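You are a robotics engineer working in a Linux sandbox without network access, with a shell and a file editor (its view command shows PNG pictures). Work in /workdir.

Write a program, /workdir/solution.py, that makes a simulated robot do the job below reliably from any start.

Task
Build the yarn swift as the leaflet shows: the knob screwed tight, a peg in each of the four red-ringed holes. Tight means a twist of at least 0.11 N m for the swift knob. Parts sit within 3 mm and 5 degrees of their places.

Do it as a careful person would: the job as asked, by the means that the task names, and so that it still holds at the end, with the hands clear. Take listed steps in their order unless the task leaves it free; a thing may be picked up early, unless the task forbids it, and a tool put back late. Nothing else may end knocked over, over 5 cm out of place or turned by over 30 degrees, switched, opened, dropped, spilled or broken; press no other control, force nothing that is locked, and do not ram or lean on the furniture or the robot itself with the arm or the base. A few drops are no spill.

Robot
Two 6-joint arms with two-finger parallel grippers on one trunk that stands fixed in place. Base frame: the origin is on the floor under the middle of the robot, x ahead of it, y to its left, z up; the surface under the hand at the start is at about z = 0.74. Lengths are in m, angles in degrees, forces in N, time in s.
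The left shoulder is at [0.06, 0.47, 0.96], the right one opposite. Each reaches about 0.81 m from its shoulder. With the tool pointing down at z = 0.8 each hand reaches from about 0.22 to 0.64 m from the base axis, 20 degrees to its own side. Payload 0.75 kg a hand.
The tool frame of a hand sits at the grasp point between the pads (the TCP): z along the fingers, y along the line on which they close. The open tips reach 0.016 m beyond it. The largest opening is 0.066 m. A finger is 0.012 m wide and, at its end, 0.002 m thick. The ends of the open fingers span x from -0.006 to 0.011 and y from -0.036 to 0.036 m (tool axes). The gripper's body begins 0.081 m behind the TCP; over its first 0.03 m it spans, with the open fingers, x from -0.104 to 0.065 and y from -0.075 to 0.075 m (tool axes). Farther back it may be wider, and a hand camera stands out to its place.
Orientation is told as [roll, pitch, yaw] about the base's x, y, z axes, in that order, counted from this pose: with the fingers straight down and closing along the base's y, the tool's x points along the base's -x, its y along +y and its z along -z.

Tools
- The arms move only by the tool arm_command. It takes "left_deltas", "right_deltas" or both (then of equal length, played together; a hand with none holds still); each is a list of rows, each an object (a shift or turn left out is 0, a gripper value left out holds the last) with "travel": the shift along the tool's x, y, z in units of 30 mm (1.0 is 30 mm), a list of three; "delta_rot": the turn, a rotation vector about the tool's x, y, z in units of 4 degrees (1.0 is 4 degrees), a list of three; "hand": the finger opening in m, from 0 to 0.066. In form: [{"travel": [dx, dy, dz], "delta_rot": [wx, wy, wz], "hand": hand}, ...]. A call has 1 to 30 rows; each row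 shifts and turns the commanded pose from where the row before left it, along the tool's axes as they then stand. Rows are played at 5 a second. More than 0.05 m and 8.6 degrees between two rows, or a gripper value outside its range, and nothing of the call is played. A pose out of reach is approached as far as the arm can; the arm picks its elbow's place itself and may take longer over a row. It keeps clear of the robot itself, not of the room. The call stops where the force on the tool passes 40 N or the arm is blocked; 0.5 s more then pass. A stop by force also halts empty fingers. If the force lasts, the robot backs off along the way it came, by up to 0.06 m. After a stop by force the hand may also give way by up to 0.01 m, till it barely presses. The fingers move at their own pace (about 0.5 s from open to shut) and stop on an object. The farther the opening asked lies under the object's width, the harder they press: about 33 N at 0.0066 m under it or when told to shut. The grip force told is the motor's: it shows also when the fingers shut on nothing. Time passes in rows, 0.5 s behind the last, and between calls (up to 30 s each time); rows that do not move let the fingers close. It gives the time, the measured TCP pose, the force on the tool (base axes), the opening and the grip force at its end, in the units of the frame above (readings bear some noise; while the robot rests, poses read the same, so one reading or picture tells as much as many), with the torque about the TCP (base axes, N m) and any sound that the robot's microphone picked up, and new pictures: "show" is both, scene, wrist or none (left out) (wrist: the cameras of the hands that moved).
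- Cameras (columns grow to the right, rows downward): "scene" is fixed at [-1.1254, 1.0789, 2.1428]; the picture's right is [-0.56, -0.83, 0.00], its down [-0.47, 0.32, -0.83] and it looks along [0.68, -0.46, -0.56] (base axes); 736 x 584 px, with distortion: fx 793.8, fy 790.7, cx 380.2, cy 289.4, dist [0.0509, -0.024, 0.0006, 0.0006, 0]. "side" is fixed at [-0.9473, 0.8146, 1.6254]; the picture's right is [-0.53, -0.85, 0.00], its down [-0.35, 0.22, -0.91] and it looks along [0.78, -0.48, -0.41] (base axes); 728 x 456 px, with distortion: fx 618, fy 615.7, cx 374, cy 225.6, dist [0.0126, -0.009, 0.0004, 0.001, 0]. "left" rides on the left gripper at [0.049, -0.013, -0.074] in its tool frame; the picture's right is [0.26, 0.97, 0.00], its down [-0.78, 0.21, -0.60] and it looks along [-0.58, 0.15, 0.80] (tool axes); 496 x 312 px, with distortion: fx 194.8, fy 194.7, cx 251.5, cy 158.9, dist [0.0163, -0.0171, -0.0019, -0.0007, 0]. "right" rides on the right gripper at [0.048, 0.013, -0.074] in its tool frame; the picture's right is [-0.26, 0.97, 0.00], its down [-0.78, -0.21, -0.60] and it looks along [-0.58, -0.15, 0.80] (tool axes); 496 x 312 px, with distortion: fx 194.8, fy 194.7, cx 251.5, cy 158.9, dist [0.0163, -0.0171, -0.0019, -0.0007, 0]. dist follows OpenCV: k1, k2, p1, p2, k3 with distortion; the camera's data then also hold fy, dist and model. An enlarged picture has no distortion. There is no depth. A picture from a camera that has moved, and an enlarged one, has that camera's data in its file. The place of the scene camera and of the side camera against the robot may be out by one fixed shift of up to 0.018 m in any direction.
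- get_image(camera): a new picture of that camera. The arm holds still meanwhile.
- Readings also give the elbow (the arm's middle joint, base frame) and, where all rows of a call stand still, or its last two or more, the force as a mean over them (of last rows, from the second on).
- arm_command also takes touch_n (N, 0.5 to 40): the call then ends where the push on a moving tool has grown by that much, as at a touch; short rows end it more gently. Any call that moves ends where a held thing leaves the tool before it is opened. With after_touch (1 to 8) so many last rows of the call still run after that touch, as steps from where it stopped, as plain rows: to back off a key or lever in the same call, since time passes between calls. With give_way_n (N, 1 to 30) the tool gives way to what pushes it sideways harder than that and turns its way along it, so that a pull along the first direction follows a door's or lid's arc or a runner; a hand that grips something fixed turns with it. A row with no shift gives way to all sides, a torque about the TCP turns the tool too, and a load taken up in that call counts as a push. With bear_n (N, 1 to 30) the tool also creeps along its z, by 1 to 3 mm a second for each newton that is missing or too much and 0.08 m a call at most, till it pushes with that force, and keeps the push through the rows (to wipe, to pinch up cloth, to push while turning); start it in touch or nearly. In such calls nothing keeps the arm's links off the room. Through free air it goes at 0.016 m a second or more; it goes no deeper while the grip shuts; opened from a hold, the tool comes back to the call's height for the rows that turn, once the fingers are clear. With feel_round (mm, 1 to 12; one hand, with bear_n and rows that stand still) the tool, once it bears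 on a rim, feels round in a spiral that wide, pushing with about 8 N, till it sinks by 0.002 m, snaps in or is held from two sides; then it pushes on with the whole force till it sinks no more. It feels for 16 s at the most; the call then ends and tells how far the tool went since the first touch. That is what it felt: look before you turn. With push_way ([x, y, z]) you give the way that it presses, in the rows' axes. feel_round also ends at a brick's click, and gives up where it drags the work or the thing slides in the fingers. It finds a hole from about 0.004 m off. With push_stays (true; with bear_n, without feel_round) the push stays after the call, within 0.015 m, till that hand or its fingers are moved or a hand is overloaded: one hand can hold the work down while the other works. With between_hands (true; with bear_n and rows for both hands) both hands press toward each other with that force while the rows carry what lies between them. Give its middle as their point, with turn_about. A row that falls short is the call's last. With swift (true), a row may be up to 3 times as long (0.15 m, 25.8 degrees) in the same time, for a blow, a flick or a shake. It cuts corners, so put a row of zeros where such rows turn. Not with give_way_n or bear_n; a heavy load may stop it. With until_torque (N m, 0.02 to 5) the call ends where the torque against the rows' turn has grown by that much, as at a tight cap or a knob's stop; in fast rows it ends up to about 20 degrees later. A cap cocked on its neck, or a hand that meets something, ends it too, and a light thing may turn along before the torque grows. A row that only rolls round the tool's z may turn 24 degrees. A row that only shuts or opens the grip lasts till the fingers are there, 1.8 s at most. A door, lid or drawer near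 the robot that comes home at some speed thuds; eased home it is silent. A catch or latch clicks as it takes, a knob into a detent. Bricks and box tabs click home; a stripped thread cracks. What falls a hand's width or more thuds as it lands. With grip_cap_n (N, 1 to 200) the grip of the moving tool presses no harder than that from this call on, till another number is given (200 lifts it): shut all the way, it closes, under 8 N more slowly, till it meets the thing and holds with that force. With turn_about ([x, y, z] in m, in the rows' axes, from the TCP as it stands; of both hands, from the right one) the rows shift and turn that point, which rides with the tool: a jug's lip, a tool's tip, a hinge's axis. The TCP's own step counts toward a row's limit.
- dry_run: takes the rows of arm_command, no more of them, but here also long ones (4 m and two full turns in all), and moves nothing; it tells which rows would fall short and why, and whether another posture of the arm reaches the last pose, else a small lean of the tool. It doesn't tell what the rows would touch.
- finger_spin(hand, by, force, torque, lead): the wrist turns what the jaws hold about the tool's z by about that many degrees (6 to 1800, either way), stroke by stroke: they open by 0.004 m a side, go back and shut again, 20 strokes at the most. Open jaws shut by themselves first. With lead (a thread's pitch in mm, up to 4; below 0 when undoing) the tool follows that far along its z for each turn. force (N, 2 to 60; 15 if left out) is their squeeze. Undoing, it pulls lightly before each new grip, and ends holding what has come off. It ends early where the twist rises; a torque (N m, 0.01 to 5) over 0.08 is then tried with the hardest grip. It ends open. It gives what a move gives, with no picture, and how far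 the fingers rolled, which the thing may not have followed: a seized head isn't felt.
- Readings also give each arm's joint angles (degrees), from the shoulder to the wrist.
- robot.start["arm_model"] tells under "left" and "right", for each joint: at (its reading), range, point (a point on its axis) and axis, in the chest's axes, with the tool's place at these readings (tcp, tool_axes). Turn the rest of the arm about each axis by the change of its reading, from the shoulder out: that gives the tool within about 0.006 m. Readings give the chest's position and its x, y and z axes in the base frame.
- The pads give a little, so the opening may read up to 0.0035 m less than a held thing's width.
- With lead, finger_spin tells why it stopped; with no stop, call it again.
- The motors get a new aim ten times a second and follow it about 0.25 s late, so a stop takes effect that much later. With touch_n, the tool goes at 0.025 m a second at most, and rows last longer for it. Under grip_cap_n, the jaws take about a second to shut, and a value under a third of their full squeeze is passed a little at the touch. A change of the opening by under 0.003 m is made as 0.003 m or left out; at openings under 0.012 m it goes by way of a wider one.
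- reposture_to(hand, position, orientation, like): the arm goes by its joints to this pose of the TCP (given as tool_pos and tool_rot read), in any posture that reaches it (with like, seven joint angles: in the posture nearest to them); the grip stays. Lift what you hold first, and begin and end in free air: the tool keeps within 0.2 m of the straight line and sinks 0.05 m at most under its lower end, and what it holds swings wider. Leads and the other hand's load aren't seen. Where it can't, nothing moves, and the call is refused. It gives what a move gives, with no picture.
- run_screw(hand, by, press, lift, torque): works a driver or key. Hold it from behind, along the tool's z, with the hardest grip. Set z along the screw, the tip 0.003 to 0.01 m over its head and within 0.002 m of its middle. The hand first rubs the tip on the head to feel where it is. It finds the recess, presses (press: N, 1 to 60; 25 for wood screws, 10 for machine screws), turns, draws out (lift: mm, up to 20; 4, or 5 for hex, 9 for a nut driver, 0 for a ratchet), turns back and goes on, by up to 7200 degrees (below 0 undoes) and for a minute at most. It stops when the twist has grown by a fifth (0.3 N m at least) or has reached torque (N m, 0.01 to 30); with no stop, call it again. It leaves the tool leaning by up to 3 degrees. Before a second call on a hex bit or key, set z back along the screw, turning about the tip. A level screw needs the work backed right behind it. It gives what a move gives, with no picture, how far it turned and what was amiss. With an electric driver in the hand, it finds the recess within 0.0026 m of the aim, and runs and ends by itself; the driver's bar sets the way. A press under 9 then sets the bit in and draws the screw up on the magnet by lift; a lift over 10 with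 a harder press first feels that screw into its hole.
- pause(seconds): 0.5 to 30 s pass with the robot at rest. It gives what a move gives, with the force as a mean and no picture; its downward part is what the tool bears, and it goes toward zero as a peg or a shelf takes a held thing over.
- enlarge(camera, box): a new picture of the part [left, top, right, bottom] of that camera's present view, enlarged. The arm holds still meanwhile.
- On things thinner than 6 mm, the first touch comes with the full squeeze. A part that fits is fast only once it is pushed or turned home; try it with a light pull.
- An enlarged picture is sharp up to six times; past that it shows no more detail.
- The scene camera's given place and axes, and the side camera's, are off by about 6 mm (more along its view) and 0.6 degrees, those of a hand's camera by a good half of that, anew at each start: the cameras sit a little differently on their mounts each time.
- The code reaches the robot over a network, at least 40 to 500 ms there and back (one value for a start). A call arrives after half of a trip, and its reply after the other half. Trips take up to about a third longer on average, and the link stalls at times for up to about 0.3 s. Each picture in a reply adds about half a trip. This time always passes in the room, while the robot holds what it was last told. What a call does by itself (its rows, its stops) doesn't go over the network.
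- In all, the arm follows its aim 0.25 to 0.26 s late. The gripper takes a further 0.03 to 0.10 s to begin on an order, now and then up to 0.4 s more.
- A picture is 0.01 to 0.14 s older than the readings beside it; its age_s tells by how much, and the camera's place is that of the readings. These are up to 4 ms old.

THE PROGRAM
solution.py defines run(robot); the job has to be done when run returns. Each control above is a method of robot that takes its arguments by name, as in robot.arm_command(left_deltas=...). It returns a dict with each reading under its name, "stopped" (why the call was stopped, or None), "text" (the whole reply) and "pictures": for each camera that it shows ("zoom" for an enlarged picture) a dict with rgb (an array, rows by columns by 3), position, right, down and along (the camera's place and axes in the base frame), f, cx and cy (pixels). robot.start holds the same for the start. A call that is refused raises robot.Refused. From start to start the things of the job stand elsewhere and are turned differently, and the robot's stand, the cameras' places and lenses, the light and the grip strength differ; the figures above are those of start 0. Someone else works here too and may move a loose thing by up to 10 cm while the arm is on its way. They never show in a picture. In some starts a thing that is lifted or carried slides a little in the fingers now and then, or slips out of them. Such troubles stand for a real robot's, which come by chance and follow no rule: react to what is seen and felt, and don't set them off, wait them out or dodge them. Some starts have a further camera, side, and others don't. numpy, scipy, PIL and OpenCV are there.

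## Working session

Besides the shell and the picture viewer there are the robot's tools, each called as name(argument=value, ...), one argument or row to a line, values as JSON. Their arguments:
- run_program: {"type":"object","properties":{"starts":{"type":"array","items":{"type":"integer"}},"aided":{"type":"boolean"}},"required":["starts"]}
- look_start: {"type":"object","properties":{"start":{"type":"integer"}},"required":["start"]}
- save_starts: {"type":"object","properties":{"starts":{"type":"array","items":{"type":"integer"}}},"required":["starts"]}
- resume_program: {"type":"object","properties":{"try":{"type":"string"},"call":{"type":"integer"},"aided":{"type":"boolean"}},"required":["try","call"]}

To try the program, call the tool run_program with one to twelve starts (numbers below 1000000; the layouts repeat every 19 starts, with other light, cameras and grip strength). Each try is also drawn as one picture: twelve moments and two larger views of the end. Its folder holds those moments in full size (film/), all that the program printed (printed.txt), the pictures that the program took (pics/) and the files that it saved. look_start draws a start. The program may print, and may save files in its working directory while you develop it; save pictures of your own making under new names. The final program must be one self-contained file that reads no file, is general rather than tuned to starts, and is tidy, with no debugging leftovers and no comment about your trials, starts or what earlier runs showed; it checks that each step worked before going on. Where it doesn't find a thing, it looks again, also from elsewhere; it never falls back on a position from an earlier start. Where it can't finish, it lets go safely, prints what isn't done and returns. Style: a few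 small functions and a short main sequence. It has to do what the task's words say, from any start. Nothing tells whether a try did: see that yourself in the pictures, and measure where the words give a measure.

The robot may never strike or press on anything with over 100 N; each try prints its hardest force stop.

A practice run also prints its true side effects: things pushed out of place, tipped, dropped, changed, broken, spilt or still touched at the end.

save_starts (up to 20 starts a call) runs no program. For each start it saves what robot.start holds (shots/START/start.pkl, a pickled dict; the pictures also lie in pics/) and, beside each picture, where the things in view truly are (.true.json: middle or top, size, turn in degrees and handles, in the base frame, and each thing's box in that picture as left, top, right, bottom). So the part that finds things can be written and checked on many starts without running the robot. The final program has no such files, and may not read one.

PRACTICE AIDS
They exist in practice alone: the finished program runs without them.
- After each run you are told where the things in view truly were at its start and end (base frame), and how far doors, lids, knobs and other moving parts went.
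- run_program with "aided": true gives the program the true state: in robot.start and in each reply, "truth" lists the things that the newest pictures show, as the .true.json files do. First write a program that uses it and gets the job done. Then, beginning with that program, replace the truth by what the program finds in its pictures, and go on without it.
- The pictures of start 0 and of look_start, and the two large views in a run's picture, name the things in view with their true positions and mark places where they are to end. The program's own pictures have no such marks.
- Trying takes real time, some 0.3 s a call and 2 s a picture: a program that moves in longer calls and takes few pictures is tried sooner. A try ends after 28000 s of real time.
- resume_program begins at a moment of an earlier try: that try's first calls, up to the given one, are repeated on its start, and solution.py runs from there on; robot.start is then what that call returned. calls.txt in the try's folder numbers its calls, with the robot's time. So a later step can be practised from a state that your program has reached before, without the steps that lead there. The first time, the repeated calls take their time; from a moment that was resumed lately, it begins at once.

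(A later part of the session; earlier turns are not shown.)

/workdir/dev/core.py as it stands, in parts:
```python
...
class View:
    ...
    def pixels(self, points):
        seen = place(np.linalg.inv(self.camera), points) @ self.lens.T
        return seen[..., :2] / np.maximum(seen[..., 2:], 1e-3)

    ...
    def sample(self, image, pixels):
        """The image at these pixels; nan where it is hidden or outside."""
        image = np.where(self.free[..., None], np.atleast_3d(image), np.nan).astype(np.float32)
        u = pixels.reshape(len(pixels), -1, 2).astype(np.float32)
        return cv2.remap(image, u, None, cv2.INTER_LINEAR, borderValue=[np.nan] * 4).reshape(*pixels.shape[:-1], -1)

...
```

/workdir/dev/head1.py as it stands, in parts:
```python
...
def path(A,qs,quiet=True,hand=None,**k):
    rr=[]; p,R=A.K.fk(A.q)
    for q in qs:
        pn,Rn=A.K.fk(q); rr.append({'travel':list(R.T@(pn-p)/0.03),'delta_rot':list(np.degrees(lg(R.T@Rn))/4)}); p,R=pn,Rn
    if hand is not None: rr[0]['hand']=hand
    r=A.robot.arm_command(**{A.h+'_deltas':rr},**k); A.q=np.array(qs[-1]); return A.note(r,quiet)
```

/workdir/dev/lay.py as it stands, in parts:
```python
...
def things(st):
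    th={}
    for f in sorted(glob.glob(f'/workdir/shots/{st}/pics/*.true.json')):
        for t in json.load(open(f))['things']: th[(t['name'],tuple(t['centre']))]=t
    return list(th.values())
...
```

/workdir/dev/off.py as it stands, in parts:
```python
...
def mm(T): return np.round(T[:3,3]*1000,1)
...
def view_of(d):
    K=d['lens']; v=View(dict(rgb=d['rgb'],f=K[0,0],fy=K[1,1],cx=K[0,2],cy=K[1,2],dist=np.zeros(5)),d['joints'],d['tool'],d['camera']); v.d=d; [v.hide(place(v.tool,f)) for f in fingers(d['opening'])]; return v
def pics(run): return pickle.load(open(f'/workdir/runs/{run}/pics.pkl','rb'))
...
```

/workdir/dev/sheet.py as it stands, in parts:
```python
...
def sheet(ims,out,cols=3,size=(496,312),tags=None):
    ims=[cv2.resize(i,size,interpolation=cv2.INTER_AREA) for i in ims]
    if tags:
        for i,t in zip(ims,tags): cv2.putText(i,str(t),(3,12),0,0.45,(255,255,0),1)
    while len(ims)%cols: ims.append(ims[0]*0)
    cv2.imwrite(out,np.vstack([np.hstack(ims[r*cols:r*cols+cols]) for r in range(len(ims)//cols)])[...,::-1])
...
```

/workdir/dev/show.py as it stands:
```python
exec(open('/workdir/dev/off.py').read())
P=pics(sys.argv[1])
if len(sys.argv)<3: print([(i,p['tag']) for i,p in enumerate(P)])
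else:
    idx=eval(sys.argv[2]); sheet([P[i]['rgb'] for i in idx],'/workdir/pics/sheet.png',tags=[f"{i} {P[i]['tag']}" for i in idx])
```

View /workdir/start0/pics/000_scene.png

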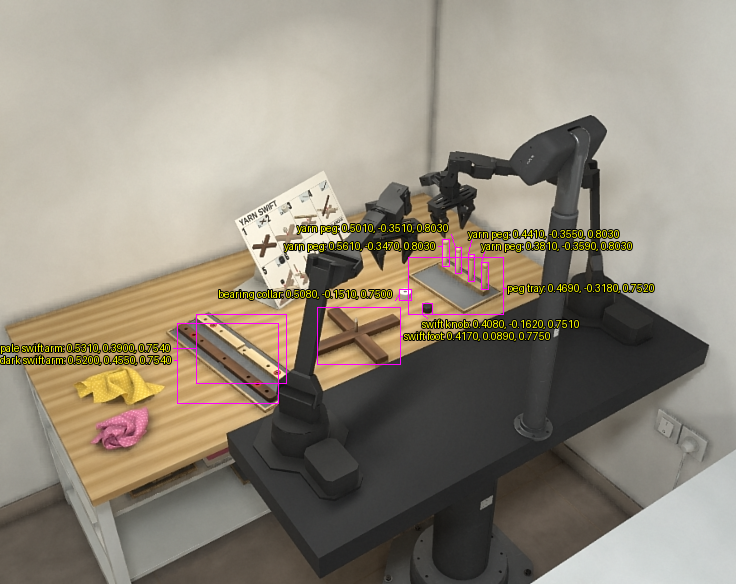

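```bash
cd /workdir; cat dev/mock.py dev/lay.py dev/sheet.py; python3 - <<'E'
import sys; sys.path.insert(0,'dev')
from lay import things
for t in things(0): print(t)
E
ls runs/008_start0 runs/008_start0/film | head -40
```

```text
"""Kinematic stand-in: catches hangs and typos before a real try."""
import sys,os,pickle,json,glob,time; sys.path.insert(0,'/workdir/dev')
from kin import *
class Robot:
    class Refused(Exception): pass
    def __init__(s,st):
        s.start=pickle.load(open(f'/workdir/shots/{st}/start.pkl','rb')); th={}
        for f in glob.glob(f'/workdir/shots/{st}/pics/*.true.json'):
            for t in json.load(open(f))['things']: th[(t['name'],tuple(t['centre']))]=t
        s.start['truth']=list(th.values()); s.r=dict(s.start); s.K={h:Kin(s.start,h) for h in('left','right')}
        s.q={h:qread(s.start,h) for h in s.K}; s.P={h:pose(s.start,h) for h in s.K}; s.n=0
    def put(s,h,p,R,q=None):
        s.P[h]=p,R; s.q[h]=s.K[h].ik(p,R,s.q[h] if q is None else q); a=np.zeros(7); a[J]=np.degrees(s.q[h])
        if np.linalg.norm(s.K[h].fk(s.q[h])[0]-p)>1e-4: print('UNREACHABLE',h,p)
        s.r.update({h+'_tool_pos':list(p),h+'_tool_rot':list(Rot.from_matrix(R@R0).as_euler('xyz',degrees=True)),h+'_joint angles':list(a)})
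    def reply(s,**k): s.n+=1; return dict(s.r,**k)
    def arm_command(s,**k):
        for h in s.K:
            rows=k.get(h+'_deltas',[]); assert len(rows)<=30
            for row in rows:
                p,R=s.P[h]; t=np.array(row.get('travel',[0,0,0]))*0.03; w=np.array(row.get('delta_rot',[0,0,0]))*4
                assert np.linalg.norm(t)<=0.05 and (np.linalg.norm(w)<=8.6 or np.abs(w[:2]).max()<1e-9),row
                s.put(h,p+R@t,R@rv(np.radians(w)))
                if 'hand' in row: s.r[h+'_opening']=row['hand']
        return s.reply()
    def reposture_to(s,hand,position,orientation,like): s.put(hand,np.array(position),Rot.from_euler('xyz',orientation,degrees=True).as_matrix()@R0,np.radians(like)[J]); return s.reply()
    def get_image(s,camera): return s.reply(pictures={camera:s.start['pictures'][camera]})
    def enlarge(s,camera,box): return s.reply(pictures={'zoom':s.start['pictures'][camera]})
    def __getattr__(s,n): return lambda **k:s.reply()
if __name__=='__main__':
    os.makedirs('/tmp/mock',exist_ok=True); os.chdir('/tmp/mock')
    for st in sys.argv[1:]:
        g={}; exec(compile(open('/workdir/solution.py').read(),'solution.py','exec'),g); rb=Robot(int(st)); t=time.time(); g['run'](rb); print(st,'ok',rb.n,'calls',round(time.time()-t,1),'s')
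import json,glob,pickle,numpy as np
def things(st):
    th={}
    for f in sorted(glob.glob(f'/workdir/shots/{st}/pics/*.true.json')):
        for t in json.load(open(f))['things']: th[(t['name'],tuple(t['centre']))]=t
    return list(th.values())
if __name__=='__main__':
  for st in range(19):
    T=things(st); g=lambda n:[t for t in T if t['name']==n]
    S=pickle.load(open(f'/workdir/shots/{st}/start.pkl','rb'))
    f=lambda t:'(%.2f %.2f %s)'%(t['centre'][0],t['centre'][1],round(t.get('yaw',0)))
    sl=np.array([.06,.47]); sr=np.array([.06,-.47]); ft=np.array(g('swift foot')[0]['centre'][:2])
    print(st,'foot',f(g('swift foot')[0]),'dL %.2f dR %.2f'%(np.linalg.norm(ft-sl),np.linalg.norm(ft-sr)),'col',*[f(t)+'%.3f'%t['centre'][2] for t in g('bearing collar')],'knob',*[f(t) for t in g('swift knob')],'pale',*[f(t) for t in g('pale swift arm')],'tray',*[f(t) for t in g('peg tray')],np.round(S['chest position'],3),'side' in S['pictures'])
  print(T[0]); print(set(t['name'] for t in T))
  print(S['arm_model']['right'])
import sys,pickle,cv2,numpy as np
def sheet(ims,out,cols=3,size=(496,312),tags=None):
    ims=[cv2.resize(i,size,interpolation=cv2.INTER_AREA) for i in ims]
    if tags:
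        for i,t in zip(ims,tags): cv2.putText(i,str(t),(3,12),0,0.45,(255,255,0),1)
    while len(ims)%cols: ims.append(ims[0]*0)
    cv2.imwrite(out,np.vstack([np.hstack(ims[r*cols:r*cols+cols]) for r in range(len(ims)//cols)])[...,::-1])
if __name__=='__main__':
    P=pickle.load(open(sys.argv[1]+'/pics.pkl','rb'))
    idx=eval(sys.argv[2]) if len(sys.argv)>2 else range(len(P))
    print([(i,P[i]['tag'],P[i]['pic']['rgb'].shape[:2]) for i in idx])
    sheet([P[i]['pic']['rgb'] for i in idx],'pics/sheet.png',tags=[f"{i} {P[i]['tag']}" for i in idx])
{'name': 'swift foot', 'centre': [0.417, 0.089, 0.775], 'size': [0.28, 0.28, 0.07], 'yaw': -92.0, 'tilt': 0, 'foot_top_z': [0.74, 0.81], 'box': [288, 255, 381, 300]}
{'name': 'bearing collar', 'centre': [0.508, -0.151, 0.75], 'size': [0.036, 0.034, 0.02], 'yaw': -64.0, 'tilt': 0, 'foot_top_z': [0.74, 0.76], 'box': [383, 242, 395, 253]}
{'name': 'pale swift arm', 'centre': [0.531, 0.39, 0.754], 'size': [0.44, 0.028, 0.016], 'yaw': 10.0, 'tilt': 0, 'foot_top_z': [0.746, 0.762], 'box': [180, 258, 242, 302]}
{'name': 'dark swift arm', 'centre': [0.52, 0.455, 0.754], 'size': [0.44, 0.028, 0.016], 'yaw': 10.0, 'tilt': 0, 'foot_top_z': [0.746, 0.762], 'box': [158, 265, 229, 328]}
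{'name': 'yarn peg', 'centre': [0.381, -0.359, 0.803], 'size': [0.016, 0.016, 0.106], 'yaw': -86.0, 'tilt': 0, 'foot_top_z': [0.75, 0.856], 'box': [464, 215, 470, 244]}
{'name': 'yarn peg', 'centre': [0.441, -0.355, 0.803], 'size': [0.016, 0.016, 0.106], 'yaw': -86.0, 'tilt': 0, 'foot_top_z': [0.75, 0.856], 'box': [451, 209, 457, 237]}
{'name': 'yarn peg', 'centre': [0.501, -0.351, 0.803], 'size': [0.016, 0.016, 0.106], 'yaw': -86.0, 'tilt': 0, 'foot_top_z': [0.75, 0.856], 'box': [438, 203, 445, 231]}
{'name': 'yarn peg', 'centre': [0.561, -0.347, 0.803], 'size': [0.016, 0.016, 0.106], 'yaw': -86.0, 'tilt': 0, 'foot_top_z': [0.75, 0.856], 'box': [427, 198, 433, 225]}
{'name': 'swift knob', 'centre': [0.408, -0.162, 0.751], 'size': [0.032, 0.032, 0.022], 'yaw': 153.0, 'tilt': 0, 'foot_top_z': [0.74, 0.762], 'box': [404, 254, 414, 264]}
{'name': 'peg tray', 'centre': [0.469, -0.318, 0.752], 'size': [0.17, 0.26, 0.024], 'yaw': -86.0, 'tilt': 0, 'foot_top_z': [0.74, 0.764], 'box': [393, 220, 486, 264]}
runs/008_start0:
calls.txt
film
film.png
log.txt
pegzoom.png
pics
pics.pkl
printed.txt
rec.pkl
solution.py

runs/008_start0/film:
00_0s.png
01_25s.png
02_42s.png
03_59s.png
04_81s.png
05_105s.png
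06_120s.png
07_143s.png
08_173s.png
09_208s.png
10_234s.png
11_265s.png
```

```bash
cd /workdir; python3 dev/show.py 008_start0 "[14,23,24,26,27,32,42,46,49,54,55,59]"; cat runs/008_start0/calls.txt | tail -3
```

```text
146 262.2 s arm_command
147 263.6 s arm_command
148 265.3 s reposture_to
```

View /workdir/pics/sheet.png

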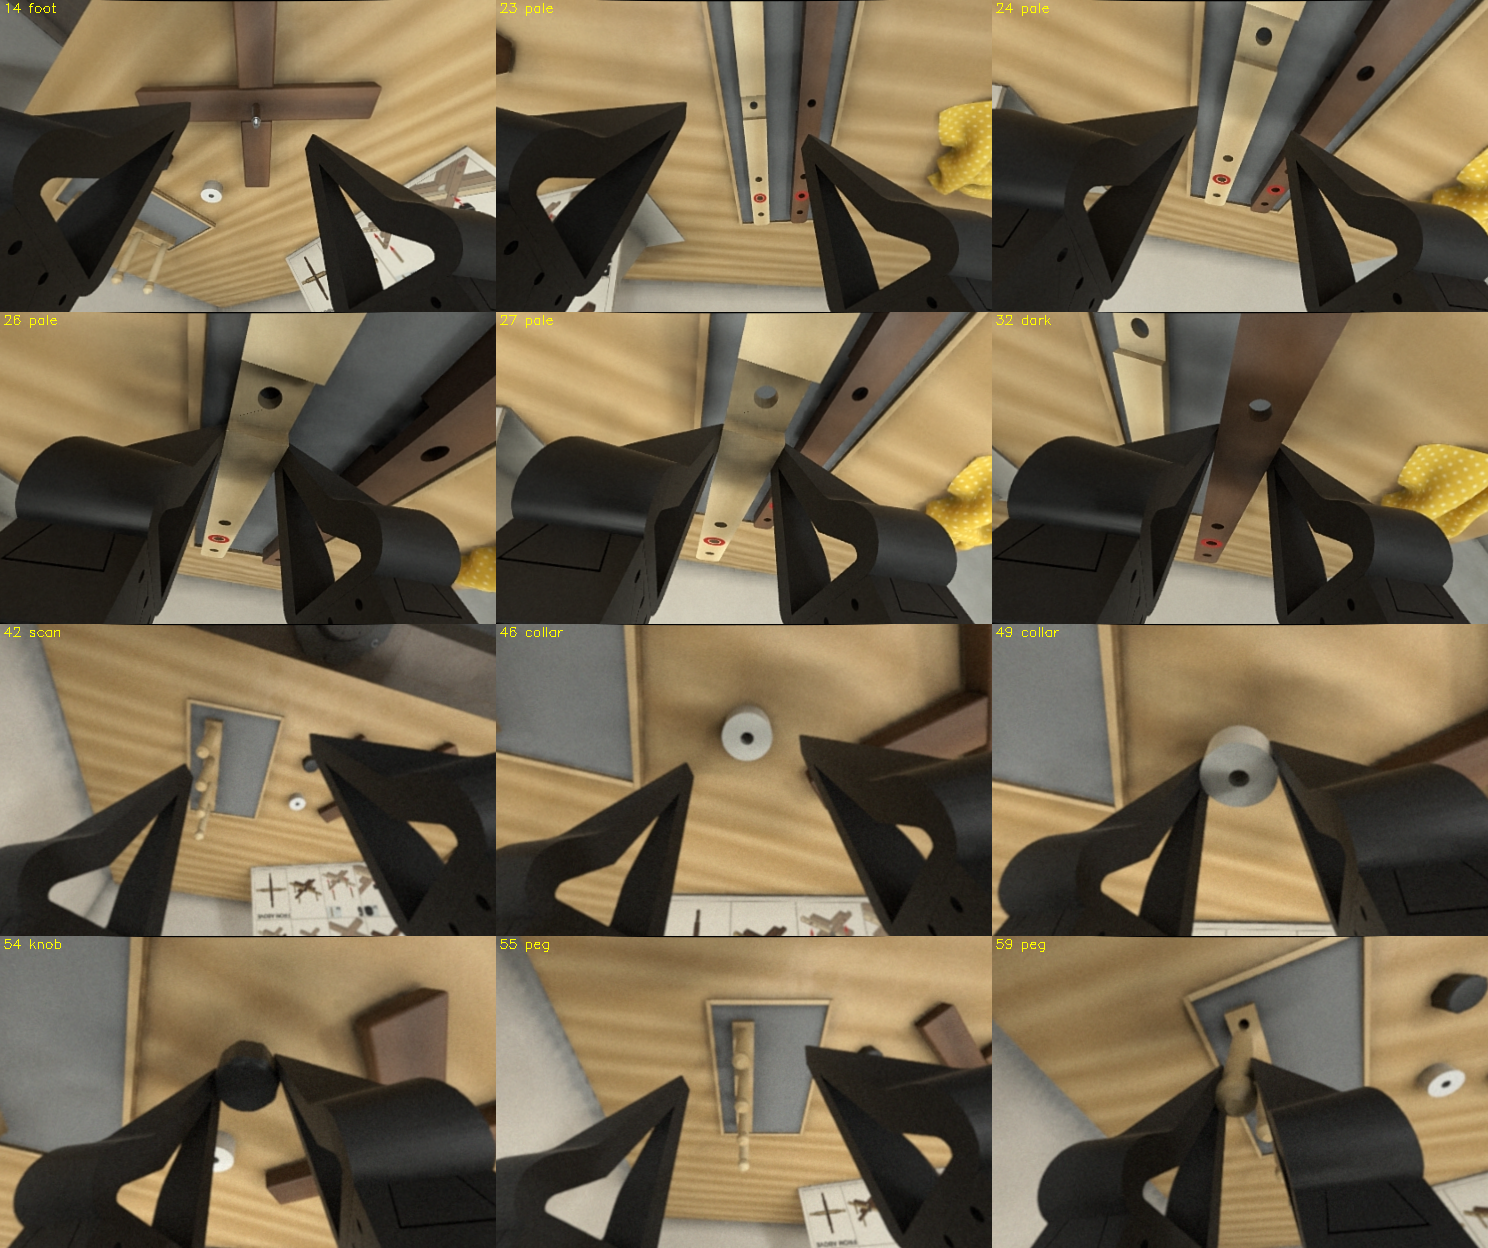

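```bash
cd /workdir; cat > /tmp/pl.py <<'E'
exec(open('/workdir/dev/off.py').read())
ims=[]
for run in ('008_start0','008_start16'):
    P=pics(run)
    cand=[]
    for i,d in enumerate(P):
        v=view_of(d); pts=np.c_[np.full(41,0.18),np.linspace(-.4,.4,41),np.full(41,0.8)]
        u=v.pixels(pts); ok=np.isfinite(v.sample(v.free,u[:,None])).sum()
        cand.append((ok,i,mm(v.camera)))
    cand.sort(key=lambda c:-c[0]); print(cand[:8])
    cand=[c for c in cand if c[0]>12 and c[1]>3]; cand.sort(key=lambda c:c[2][0]); 
    for ok,i,c in (cand[0],cand[-1]):
        v=view_of(P[i]); im=(255*(v.rgb/255.)**0.55).astype(np.uint8); im=cv2.resize(im,None,fx=1.5,fy=1.5,interpolation=cv2.INTER_CUBIC)
        for x,z,col in ((0.16,.78,(255,0,0)),(0.18,.78,(0,255,0)),(0.2,.78,(0,0,255)),(0.18,.833,(255,255,0))):
            for u in v.pixels(np.c_[np.full(41,x),np.linspace(-.6,.6,41),np.full(41,z)]):
                if np.abs(u).max()<1500: cv2.circle(im,tuple(((u+.5)*1.5-.5).round().astype(int).tolist()),1,col,-1)
        ims.append(im); print(run,i,c)
sheet(ims,'pics/sheet.png',cols=2,size=(744,468))
E
python3 /tmp/pl.py
```

```text
[(np.int64(24), 3, array([414.2, 217.6, 974.8])), (np.int64(21), 16, array([430.4, 136.4, 971.1])), (np.int64(20), 39, array([ 427.6, -119.6,  971.5])), (np.int64(9), 13, array([ 314.6,   68.1, 1049.7])), (np.int64(8), 15, array([421.8,  81.3, 918.4])), (np.int64(7), 42, array([ 243. , -322. , 1092.1])), (np.int64(5), 2, array([415.3, 151.4, 922.2])), (np.int64(5), 33, array([ 321. ,  -71.4, 1055.3]))]
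008_start0 39 [ 427.6 -119.6  971.5]
008_start0 16 [430.4 136.4 971.1]
[(np.int64(21), 16, array([427. , 127.7, 973.4])), (np.int64(20), 39, array([ 429.1, -126.7,  973. ])), (np.int64(19), 3, array([490.7, 134.2, 970. ])), (np.int64(9), 13, array([ 312.6,   67.3, 1050.4])), (np.int64(9), 15, array([415.9,  74.5, 921. ])), (np.int64(7), 42, array([ 241. , -321.7, 1092.5])), (np.int64(5), 2, array([463. ,  98. , 911.4])), (np.int64(5), 33, array([ 322.1,  -73. , 1055.7]))]
008_start16 16 [427.  127.7 973.4]
008_start16 39 [ 429.1 -126.7  973. ]
```

View /workdir/pics/sheet.png

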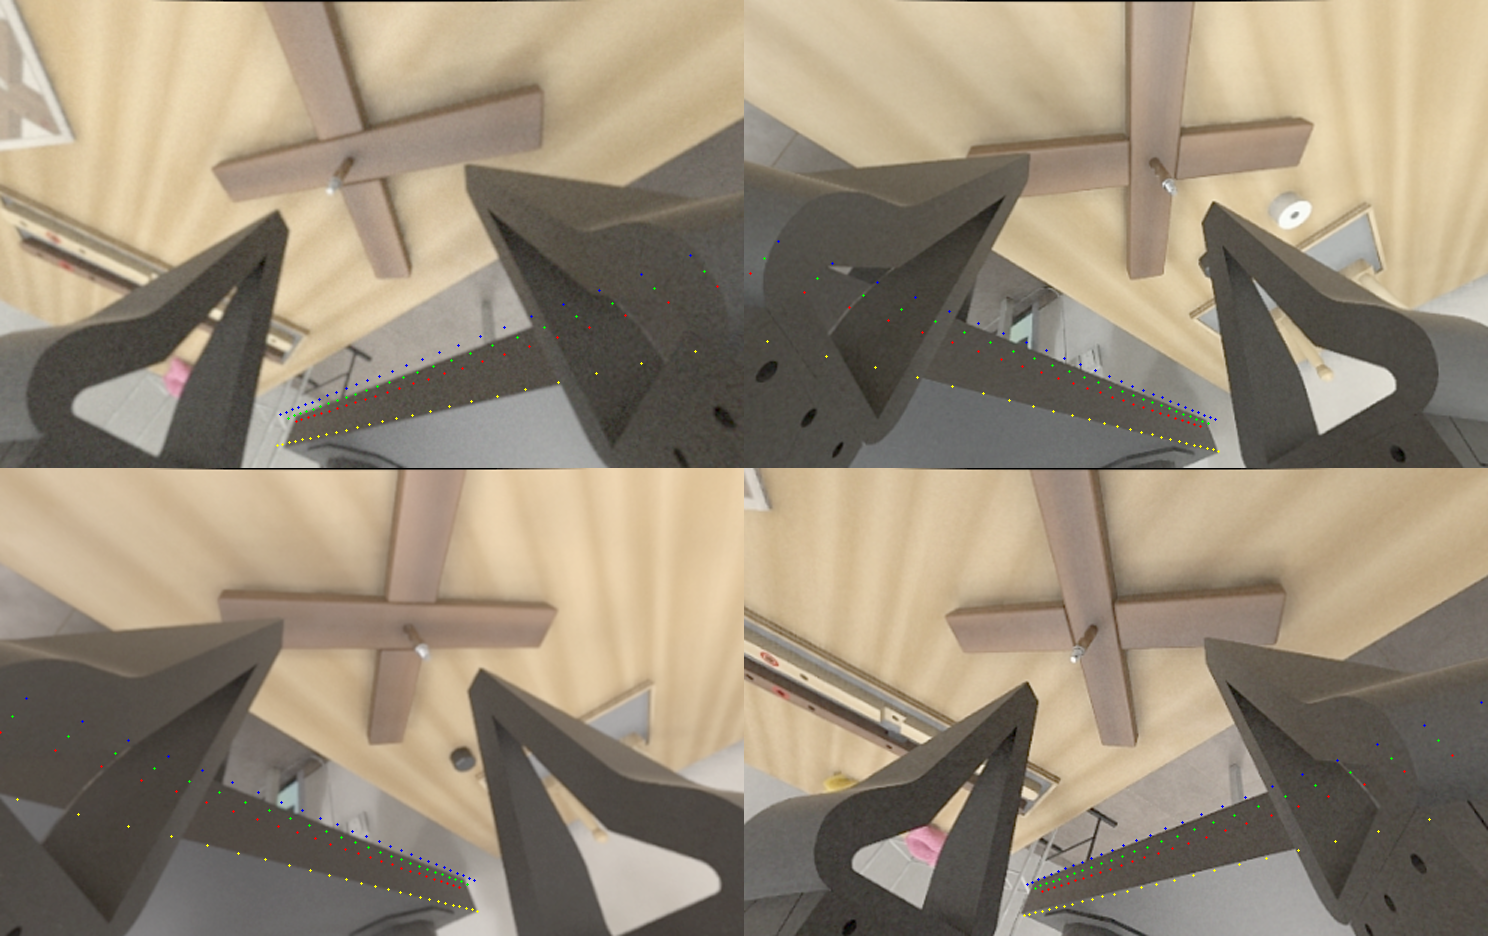

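```bash
cd /workdir; grep -n "CAL" -A9 runs/008_start0/log.txt | sed -n 1,42p | cut -c1-200; grep -n "CAL" -A7 runs/008_start16/log.txt | sed -n 1,10p | cut -c1-200; python3 dev/lay.py | head -19 | cut -c1-150; cat dev/x2.py
```

```text
19:CAL left [417.8  91.6 740. ] yaw -2.1 tilt [0. 0.] [ 1.3   0.14 -0.02 -3.59 -0.1  -0.91] [ 1.72 -1.26 -2.7 ] [-0.35 -0.5  -0.3 ] 8.8
20-   l 48.0 at [316.9 100.6 846.4] yaw -2.2 tilt [ 0.6 -0.7] lag [-1.   5.4 -6.6] [ 0.3 -0.3 -0.9 -0.   0.3  0.4] F [-3.5, 4.9, 0.6] open 0.066  
21-   l 51.6 at [317.5  98.4 759.4] yaw -2.3 tilt [ 0.5 -0.8] lag [-0.4  3.2 -3.6] [ 0.2 -0.5  0.1  0.  -0.5  0.3] F [0.2, -0.5, 1.7] open 0.066  
22-   l 53.4 at [316.7  98.3 758.3] yaw -2.2 tilt [ 0.4 -0.5] lag [-1.1  3.1 -4.7] [ 0.1 -0.5 -0.2 -0.   0.   0.2] F [-0.4, 3.1, 5.4] open 0.0396  
23-   l 59.4 at [341.1  70.1 756.5] yaw -42.0 tilt [ 0.7 -0.6] lag [ 1.8  9.4 -6.5] [ 0.9 -0.2 -1.1 -0.3  0.4 -2. ] F [-3.9, 7.6, 2.7] open 0.0411  
24-   l 61.2 at [337.9  66.4 756.7] yaw -44.6 tilt [ 0.5 -0.8] lag [-1.4  5.6 -6.3] [ 0.2 -0.4 -0.6  0.   0.1 -0.2] F [-3.6, 6.1, 1.2] open 0.066  
25-   l 63.4 at [336.7  67.3 842.7] yaw -44.7 tilt [ 1.3 -2. ] lag [ -2.6   6.6 -20.3] [ 0.1 -1.9 -0.8  0.1  0.3 -0.2] F [1.6, -1.8, -3.3] open 0.066  
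26-   l 65.7 at [355.5  31.8 976.2] yaw -53.4 tilt [-1.1  1.6] lag [ 1.   3.5 -8.2] [ 0.4 -0.3 -0.9 -0.1  0.2 -0.1] F [-6.1, 7.2, -2.9] open 0.066  
27-foot 0.56 288 [424.3  10.1 740. ] yaw 53.8 tilt [ 0.  -0.1]
28-   l 68.4 at [389.9  30.7 905.7] yaw -51.6 tilt [-1.1  2.1] lag [-1.8  0.5 -5.5] [ 0.1 -0.4 -0.3 -0.5  0.1  0.1] F [-0.5, -1.0, 2.1] open 0.066  
--
44:CAL left [424.5  10.1 740. ] yaw 54.1 tilt [0. 0.] [ 1.28  0.01  0.12 -3.54 -0.2  -0.77] [ 1.86 -1.11 -1.93] [-0.26 -0.49 -0.3 ] 3.7
45-   l 100.8 at [375.2  60.1 848.5] yaw -70.2 tilt [-14.3  18.7] lag [ -5.4   5.7 -22.4] [-0.  -1.9 -0.9 -0.5  0.4  0.4] F [-0.1, 0.2, -3.7] open 0.066  
46-   l 105.2 at [416.9 369.2 991.8] yaw -12.4 tilt [ 2.  -0.6] lag [ -2.    1.2 -15. ] [ 0.1 -1.4 -1.1  0.   0.5  0.4] F [0.1, -0.2, -4.5] open 0.066  
47-   l 108.0 at [499.2 381.6 900.3] yaw -9.9 tilt [ 1.5 -0.1] lag [-5.5  1.  -8.2] [ 0.1 -0.5 -0.9 -0.2 -0.1  0.3] F [-7.5, 1.3, 0.0] open 0.066  
48-   l 111.4 at [557.6 395.2 821.6] yaw 9.8 tilt [-13.9  -2.3] lag [-2.9  0.  -4.4] [ 0.1 -0.3 -0.3 -0.5  0.   0.6] F [0.8, 0.1, 1.6] open 0.0498  
49-   l 114.4 at [558.4 395.1 764. ] yaw 10.0 tilt [-14.   -2.4] lag [-2.2 -0.1 -2. ] [ 0.  -0.1 -0.1 -0.5 -0.3  0.5] F [-1.5, -0.2, 7.9] open 0.0498  
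50-   l 116.7 at [559.3 392.1 764. ] yaw 9.9 tilt [-14.5  -2.3] lag [-1.2 -3.1 -2. ] [-0.3 -0.2 -0.2 -0.3  0.3 -0. ] F [-1.6, -1.4, 7.6] open 0.0273  
51-   l 120.1 at [551.2 396.5 822.6] yaw 9.8 tilt [-12.   -3.2] lag [ -9.4   1.3 -23.4] [-0.1 -2.1 -1.   0.2  0.3 -0.1] F [1.8, -0.3, -6.1] open 0.0273  
52-   l 123.5 at [558.7 394.  763.9] yaw 9.4 tilt [-14.1  -2.2] lag [-1.8 -1.2 -2.1] [-0.  -0.2 -0.1 -0.8 -0.1  1.1] F [-0.5, 0.2, 9.5] open 0.0273  
53-   l 124.8 at [559.6 398.2 764.1] yaw 10.3 tilt [-14.3  -2.7] lag [-0.9  3.  -1.9] [ 0.3 -0.2 -0.   0.  -0.1  0. ] F [-2.3, 1.4, 7.3] open 0.0501  
--
83:CAL right [419.7   6.8 740. ] yaw 54.7 tilt [0. 0.] [ 0.6  -0.11  0.58 -1.65  0.25 -5.91] [ 1.84 -3.75 -1.82] [-0.15 -0.05 -0.11] 13.0
84-   r 194.5 at [ 294.3 -311.2 1017.3] yaw 29.5 tilt [1.3 1. ] lag [ -1.    0.1 -10. ] [-0.2 -1.2 -0.8  0.1  0.3 -0.2] F [0.6, 1.0, -3.0] open 0.066  
85-   r 197.1 at [ 392.6 -304.7 1021.4] yaw 23.0 tilt [0.5 0.4] lag [-1.8 -0.8 -5.9] [-0.1 -0.2 -0.9  0.1  0.4 -0.1] F [-5.0, -2.3, -2.6] open 0.066  
86-   r 199.7 at [ 491.5 -298.5 1019.6] yaw 18.9 tilt [0.9 0.5] lag [-2.8  0.5 -7.7] [-0.3 -0.2 -1.2  0.2  0.4 -0.2] F [-7.2, -3.2, -2.6] open 0.066  
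87-   r 202.8 at [ 480.4 -158.8  896.4] yaw 35.3 tilt [0.9 0.7] lag [-3.6 -1.9 -7.6] [-0.1 -0.3 -0.9  0.1  0.1 -0.2] F [-7.0, -5.0, -0.6] open 0.066  
88-   r 205.3 at [ 501.9 -153.5  815.1] yaw 35.4 tilt [1.1 0.9] lag [-6.1 -2.5 -6.9] [-0.2 -0.2 -0.9  0.1 -0.3 -0.2] F [-6.8, -4.3, 1.3] open 0.06  
89-   r 208.3 at [ 505.8 -152.   757.7] yaw 35.6 tilt [0.6 0.5] lag [-2.2 -1.  -4.3] [-0.1 -0.5  0.1  0.1 -0.4  0. ] F [0.4, 0.5, 2.7] open 0.06  
90-   r 210.1 at [ 505.7 -152.1  757.4] yaw 35.7 tilt [0.7 0.3] lag [-2.3 -1.1 -4.6] [-0.  -0.5  0.1 -0.1 -0.3  0.3] F [-6.7, -3.3, 3.8] open 0.0342  
91-   r 212.9 at [ 499.9 -156.3  786.8] yaw 35.7 tilt [2.5 1.6] lag [ -8.1  -5.3 -25.2] [-0.  -2.4 -0.5 -0.1 -0.   0.2] F [2.5, 2.7, -4.2] open 0.0342  
92-   r 215.7 at [ 505.5 -152.4  757.6] yaw 35.6 tilt [0.5 0.4] lag [-2.5 -1.4 -4.4] [-0.  -0.3 -0.2 -0.  -0.1  0.1] F [1.1, -0.4, 2.0] open 0.0342  
19:CAL left [493.    5.4 740. ] yaw 2.1 tilt [0. 0.] [ 0.07  0.    0.15 -0.18 -0.76 -2.2 ] [-0.51 -1.25  3.8 ] [-0.31 -0.25 -0.13] 3.3
20-   l 49.0 at [485.4 108.4 845.7] yaw -87.7 tilt [ 0.7 -0.4] lag [-3.9  3.1 -7.3] [ 0.   0.2 -1.8 -0.1  0.8 -0.2] F [-8.0, 5.6, -0.2] open 0.066  
21-   l 53.1 at [487.6 107.  759.8] yaw -87.7 tilt [ 0.6 -0.3] lag [-1.7  1.6 -3.2] [ 0.1 -0.3 -0.  -0.1 -0.3 -0.1] F [1.0, 0.8, 2.2] open 0.066  
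22-   l 55.3 at [487.4 107.4 758.4] yaw -87.8 tilt [ 0.7 -0.4] lag [-1.9  2.  -4.6] [ 0.1 -0.5  0.  -0.1 -0.3  0. ] F [-0.2, 1.0, 6.9] open 0.0396  
23-   l 66.1 at [346.3  69.7 755.2] yaw -43.9 tilt [ 0.5 -1.2] lag [ 7.   9.  -7.8] [ 1.2 -1.1  0.3  0.3 -0.5 -0.1] F [5.4, -3.0, 1.6] open 0.0396  
24-   l 69.2 at [348.4  70.7 755.4] yaw -43.9 tilt [ 0.4 -1. ] lag [ 9.1 10.  -7.6] [ 1.4 -1.   0.2  0.3 -0.3  0.1] F [2.0, -0.1, 1.5] open 0.0654  
25-   l 71.6 at [335.9  67.5 845. ] yaw -45.2 tilt [ 1.4 -1.9] lag [ -3.4   6.8 -18. ] [ 0.2 -1.6 -0.9 -0.1  0.1  0.3] F [0.0, 0.5, -3.6] open 0.0656  
26-   l 74.2 at [352.1  34.1 982.2] yaw -53.8 tilt [-1.1  1.6] lag [-0.4  1.7 -7.4] [ 0.1 -0.5 -0.5 -0.1 -0.  -0. ] F [-3.9, 4.6, 0.1] open 0.0656  
--
44:CAL left [419.8  -1.1 740. ] yaw 46.3 tilt [0. 0.] [ 0.07 -0.16  0.53 -0.2  -1.01 -2.15] [-0.18 -0.93  3.56] [-0.31 -0.27 -0.15] 6.7
0 foot (0.42 0.09 -92) dL 0.52 dR 0.66 col (0.51 -0.15 -64)0.750 knob (0.41 -0.16 153) pale (0.53 0.39 10) tray (0.47 -0.32 -86) [-0.    0.    0.96] T
1 foot (0.51 0.12 -79) dL 0.57 dR 0.74 col (0.53 -0.30 -66)0.756 knob (0.53 -0.17 52) pale (0.55 0.41 6) tray (0.48 -0.32 -86) [-0.   -0.    0.96] Tru
2 foot (0.51 0.01 -70) dL 0.65 dR 0.65 col (0.51 -0.29 127)0.750 knob (0.45 -0.29 -78) pale (0.59 0.27 -5) tray (0.52 -0.43 -82) [-0.   -0.    0.96] T
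3 foot (0.48 0.05 68) dL 0.59 dR 0.67 col (0.49 -0.17 176)0.750 knob (0.46 -0.29 -100) pale (0.53 0.37 1) tray (0.45 -0.32 -85) [-0.    0.    0.96] Tr
4 foot (0.53 0.08 148) dL 0.61 dR 0.72 col (0.58 -0.16 157)0.750 knob (0.56 -0.24 164) pale (0.59 0.38 -1) tray (0.52 -0.29 -91) [0.   0.   0.96] True
5 foot (0.56 0.07 28) dL 0.64 dR 0.73 col (0.57 -0.18 149)0.750 knob (0.48 -0.18 71) pale (0.60 0.34 0) tray (0.51 -0.35 -82) [ 0.   -0.    0.96] True
6 foot (0.52 0.05 -54) dL 0.62 dR 0.69 col (0.52 -0.20 86)0.750 knob (0.48 -0.29 35) pale (0.58 0.36 -6) tray (0.53 -0.35 -84) [ 0.   -0.    0.96] Tru
7 foot (0.35 0.11 -53) dL 0.46 dR 0.65 col (0.39 -0.28 -44)0.756 knob (0.32 -0.16 101) pale (0.43 0.39 3) tray (0.38 -0.34 -84) [-0.    0.    0.96] Tr
8 foot (0.38 0.04 -79) dL 0.53 dR 0.61 col (0.43 -0.41 -145)0.756 knob (0.47 -0.30 -76) pale (0.49 0.27 0) tray (0.42 -0.44 -84) [ 0.   -0.    0.96] T
9 foot (0.53 -0.03 -83) dL 0.69 dR 0.64 col (0.48 -0.29 37)0.750 knob (0.57 -0.26 175) pale (0.58 0.28 10) tray (0.50 -0.40 -88) [ 0.   -0.    0.96] T
10 foot (0.38 0.11 100) dL 0.48 dR 0.67 col (0.33 -0.28 14)0.756 knob (0.34 -0.18 42) pale (0.43 0.37 -8) tray (0.37 -0.34 -96) [-0.    0.    0.96] Tr
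11 foot (0.44 0.07 76) dL 0.55 dR 0.66 col (0.34 -0.35 -47)0.756 knob (0.32 -0.21 174) pale (0.48 0.31 1) tray (0.41 -0.38 -99) [0.   0.   0.96] True
12 foot (0.42 -0.01 -54) dL 0.60 dR 0.59 col (0.41 -0.25 -120)0.750 knob (0.33 -0.35 -66) pale (0.48 0.35 6) tray (0.41 -0.40 -94) [-0.   -0.    0.96]
13 foot (0.39 0.08 104) dL 0.51 dR 0.64 col (0.29 -0.23 61)0.750 knob (0.39 -0.22 71) pale (0.45 0.34 4) tray (0.37 -0.40 -84) [-0.    0.    0.96] Tru
14 foot (0.50 0.08 167) dL 0.59 dR 0.70 col (0.45 -0.32 63)0.756 knob (0.52 -0.33 -149) pale (0.57 0.41 -12) tray (0.52 -0.35 -86) [-0.   -0.    0.96]
15 foot (0.52 0.03 170) dL 0.64 dR 0.68 col (0.39 -0.24 74)0.750 knob (0.45 -0.25 66) pale (0.52 0.35 -3) tray (0.46 -0.40 -90) [-0.    0.    0.96] Tr
16 foot (0.49 0.01 92) dL 0.63 dR 0.64 col (0.48 -0.32 113)0.756 knob (0.37 -0.22 -80) pale (0.55 0.31 5) tray (0.49 -0.38 -93) [-0.   -0.    0.96] Tr
17 foot (0.47 -0.00 86) dL 0.62 dR 0.62 col (0.45 -0.32 29)0.756 knob (0.30 -0.32 26) pale (0.50 0.38 10) tray (0.41 -0.34 -81) [-0.   -0.    0.96] Tr
18 foot (0.41 0.10 33) dL 0.51 dR 0.67 col (0.41 -0.17 -8)0.750 knob (0.34 -0.28 125) pale (0.43 0.38 2) tray (0.36 -0.33 -83) [-0.    0.    0.96] Tru
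def shot(robot, name, box=None):
    r = robot.enlarge(camera='left', box=[float(b) for b in box]) if box is not None else robot.get_image(camera='left')
    p = list(r['pictures'].values())[0]; pickle.dump(p, open(name + '.pkl', 'wb')); return p
def run(robot):
    L, R = Arm(robot, 'left'), Arm(robot, 'right')
    R.park(); L.park()
    t = truth(robot, 'yarn peg')[0]; G = pointing(np.array(t['centre']) + [0, 0, 0.037], 0)
    R.go(raised(G, 0.08), hand=0.04); R.go(G, step=0.01); R.play([], hand=0.0); R.go(raised(G, 0.1))
    R.go(pointing((0.40, -0.12, 0.95), 0))
    T = pointing((0.42, 0.12, 0.88), -80 * DEG, 70 * DEG); L.go(pointing((0.36, 0.25, 0.95), -70 * DEG, 20 * DEG), T); L.play([]); R.play([])
    for k, yaw in enumerate((0, 90)):
        R.go(pointing((0.40, -0.12, 0.95), yaw * DEG)); p = shot(robot, f'g{k}'); v = View(p, None, None, camera_pose(p))
        for name, z, w in (('body', -0.05, 120), ('tip', 0.075, 41)):
            u = v.pixels(place(R.pose(), [0, 0, z]))[0]; shot(robot, f'{name}{k}', [max(u[0] - w, 0), max(u[1] - w * 0.63, 0), min(u[0] + w, 495), min(u[1] + w * 0.63, 311)])
        pickle.dump(R.pose(), open(f'pose{k}.pkl', 'wb'))
    dump()
```

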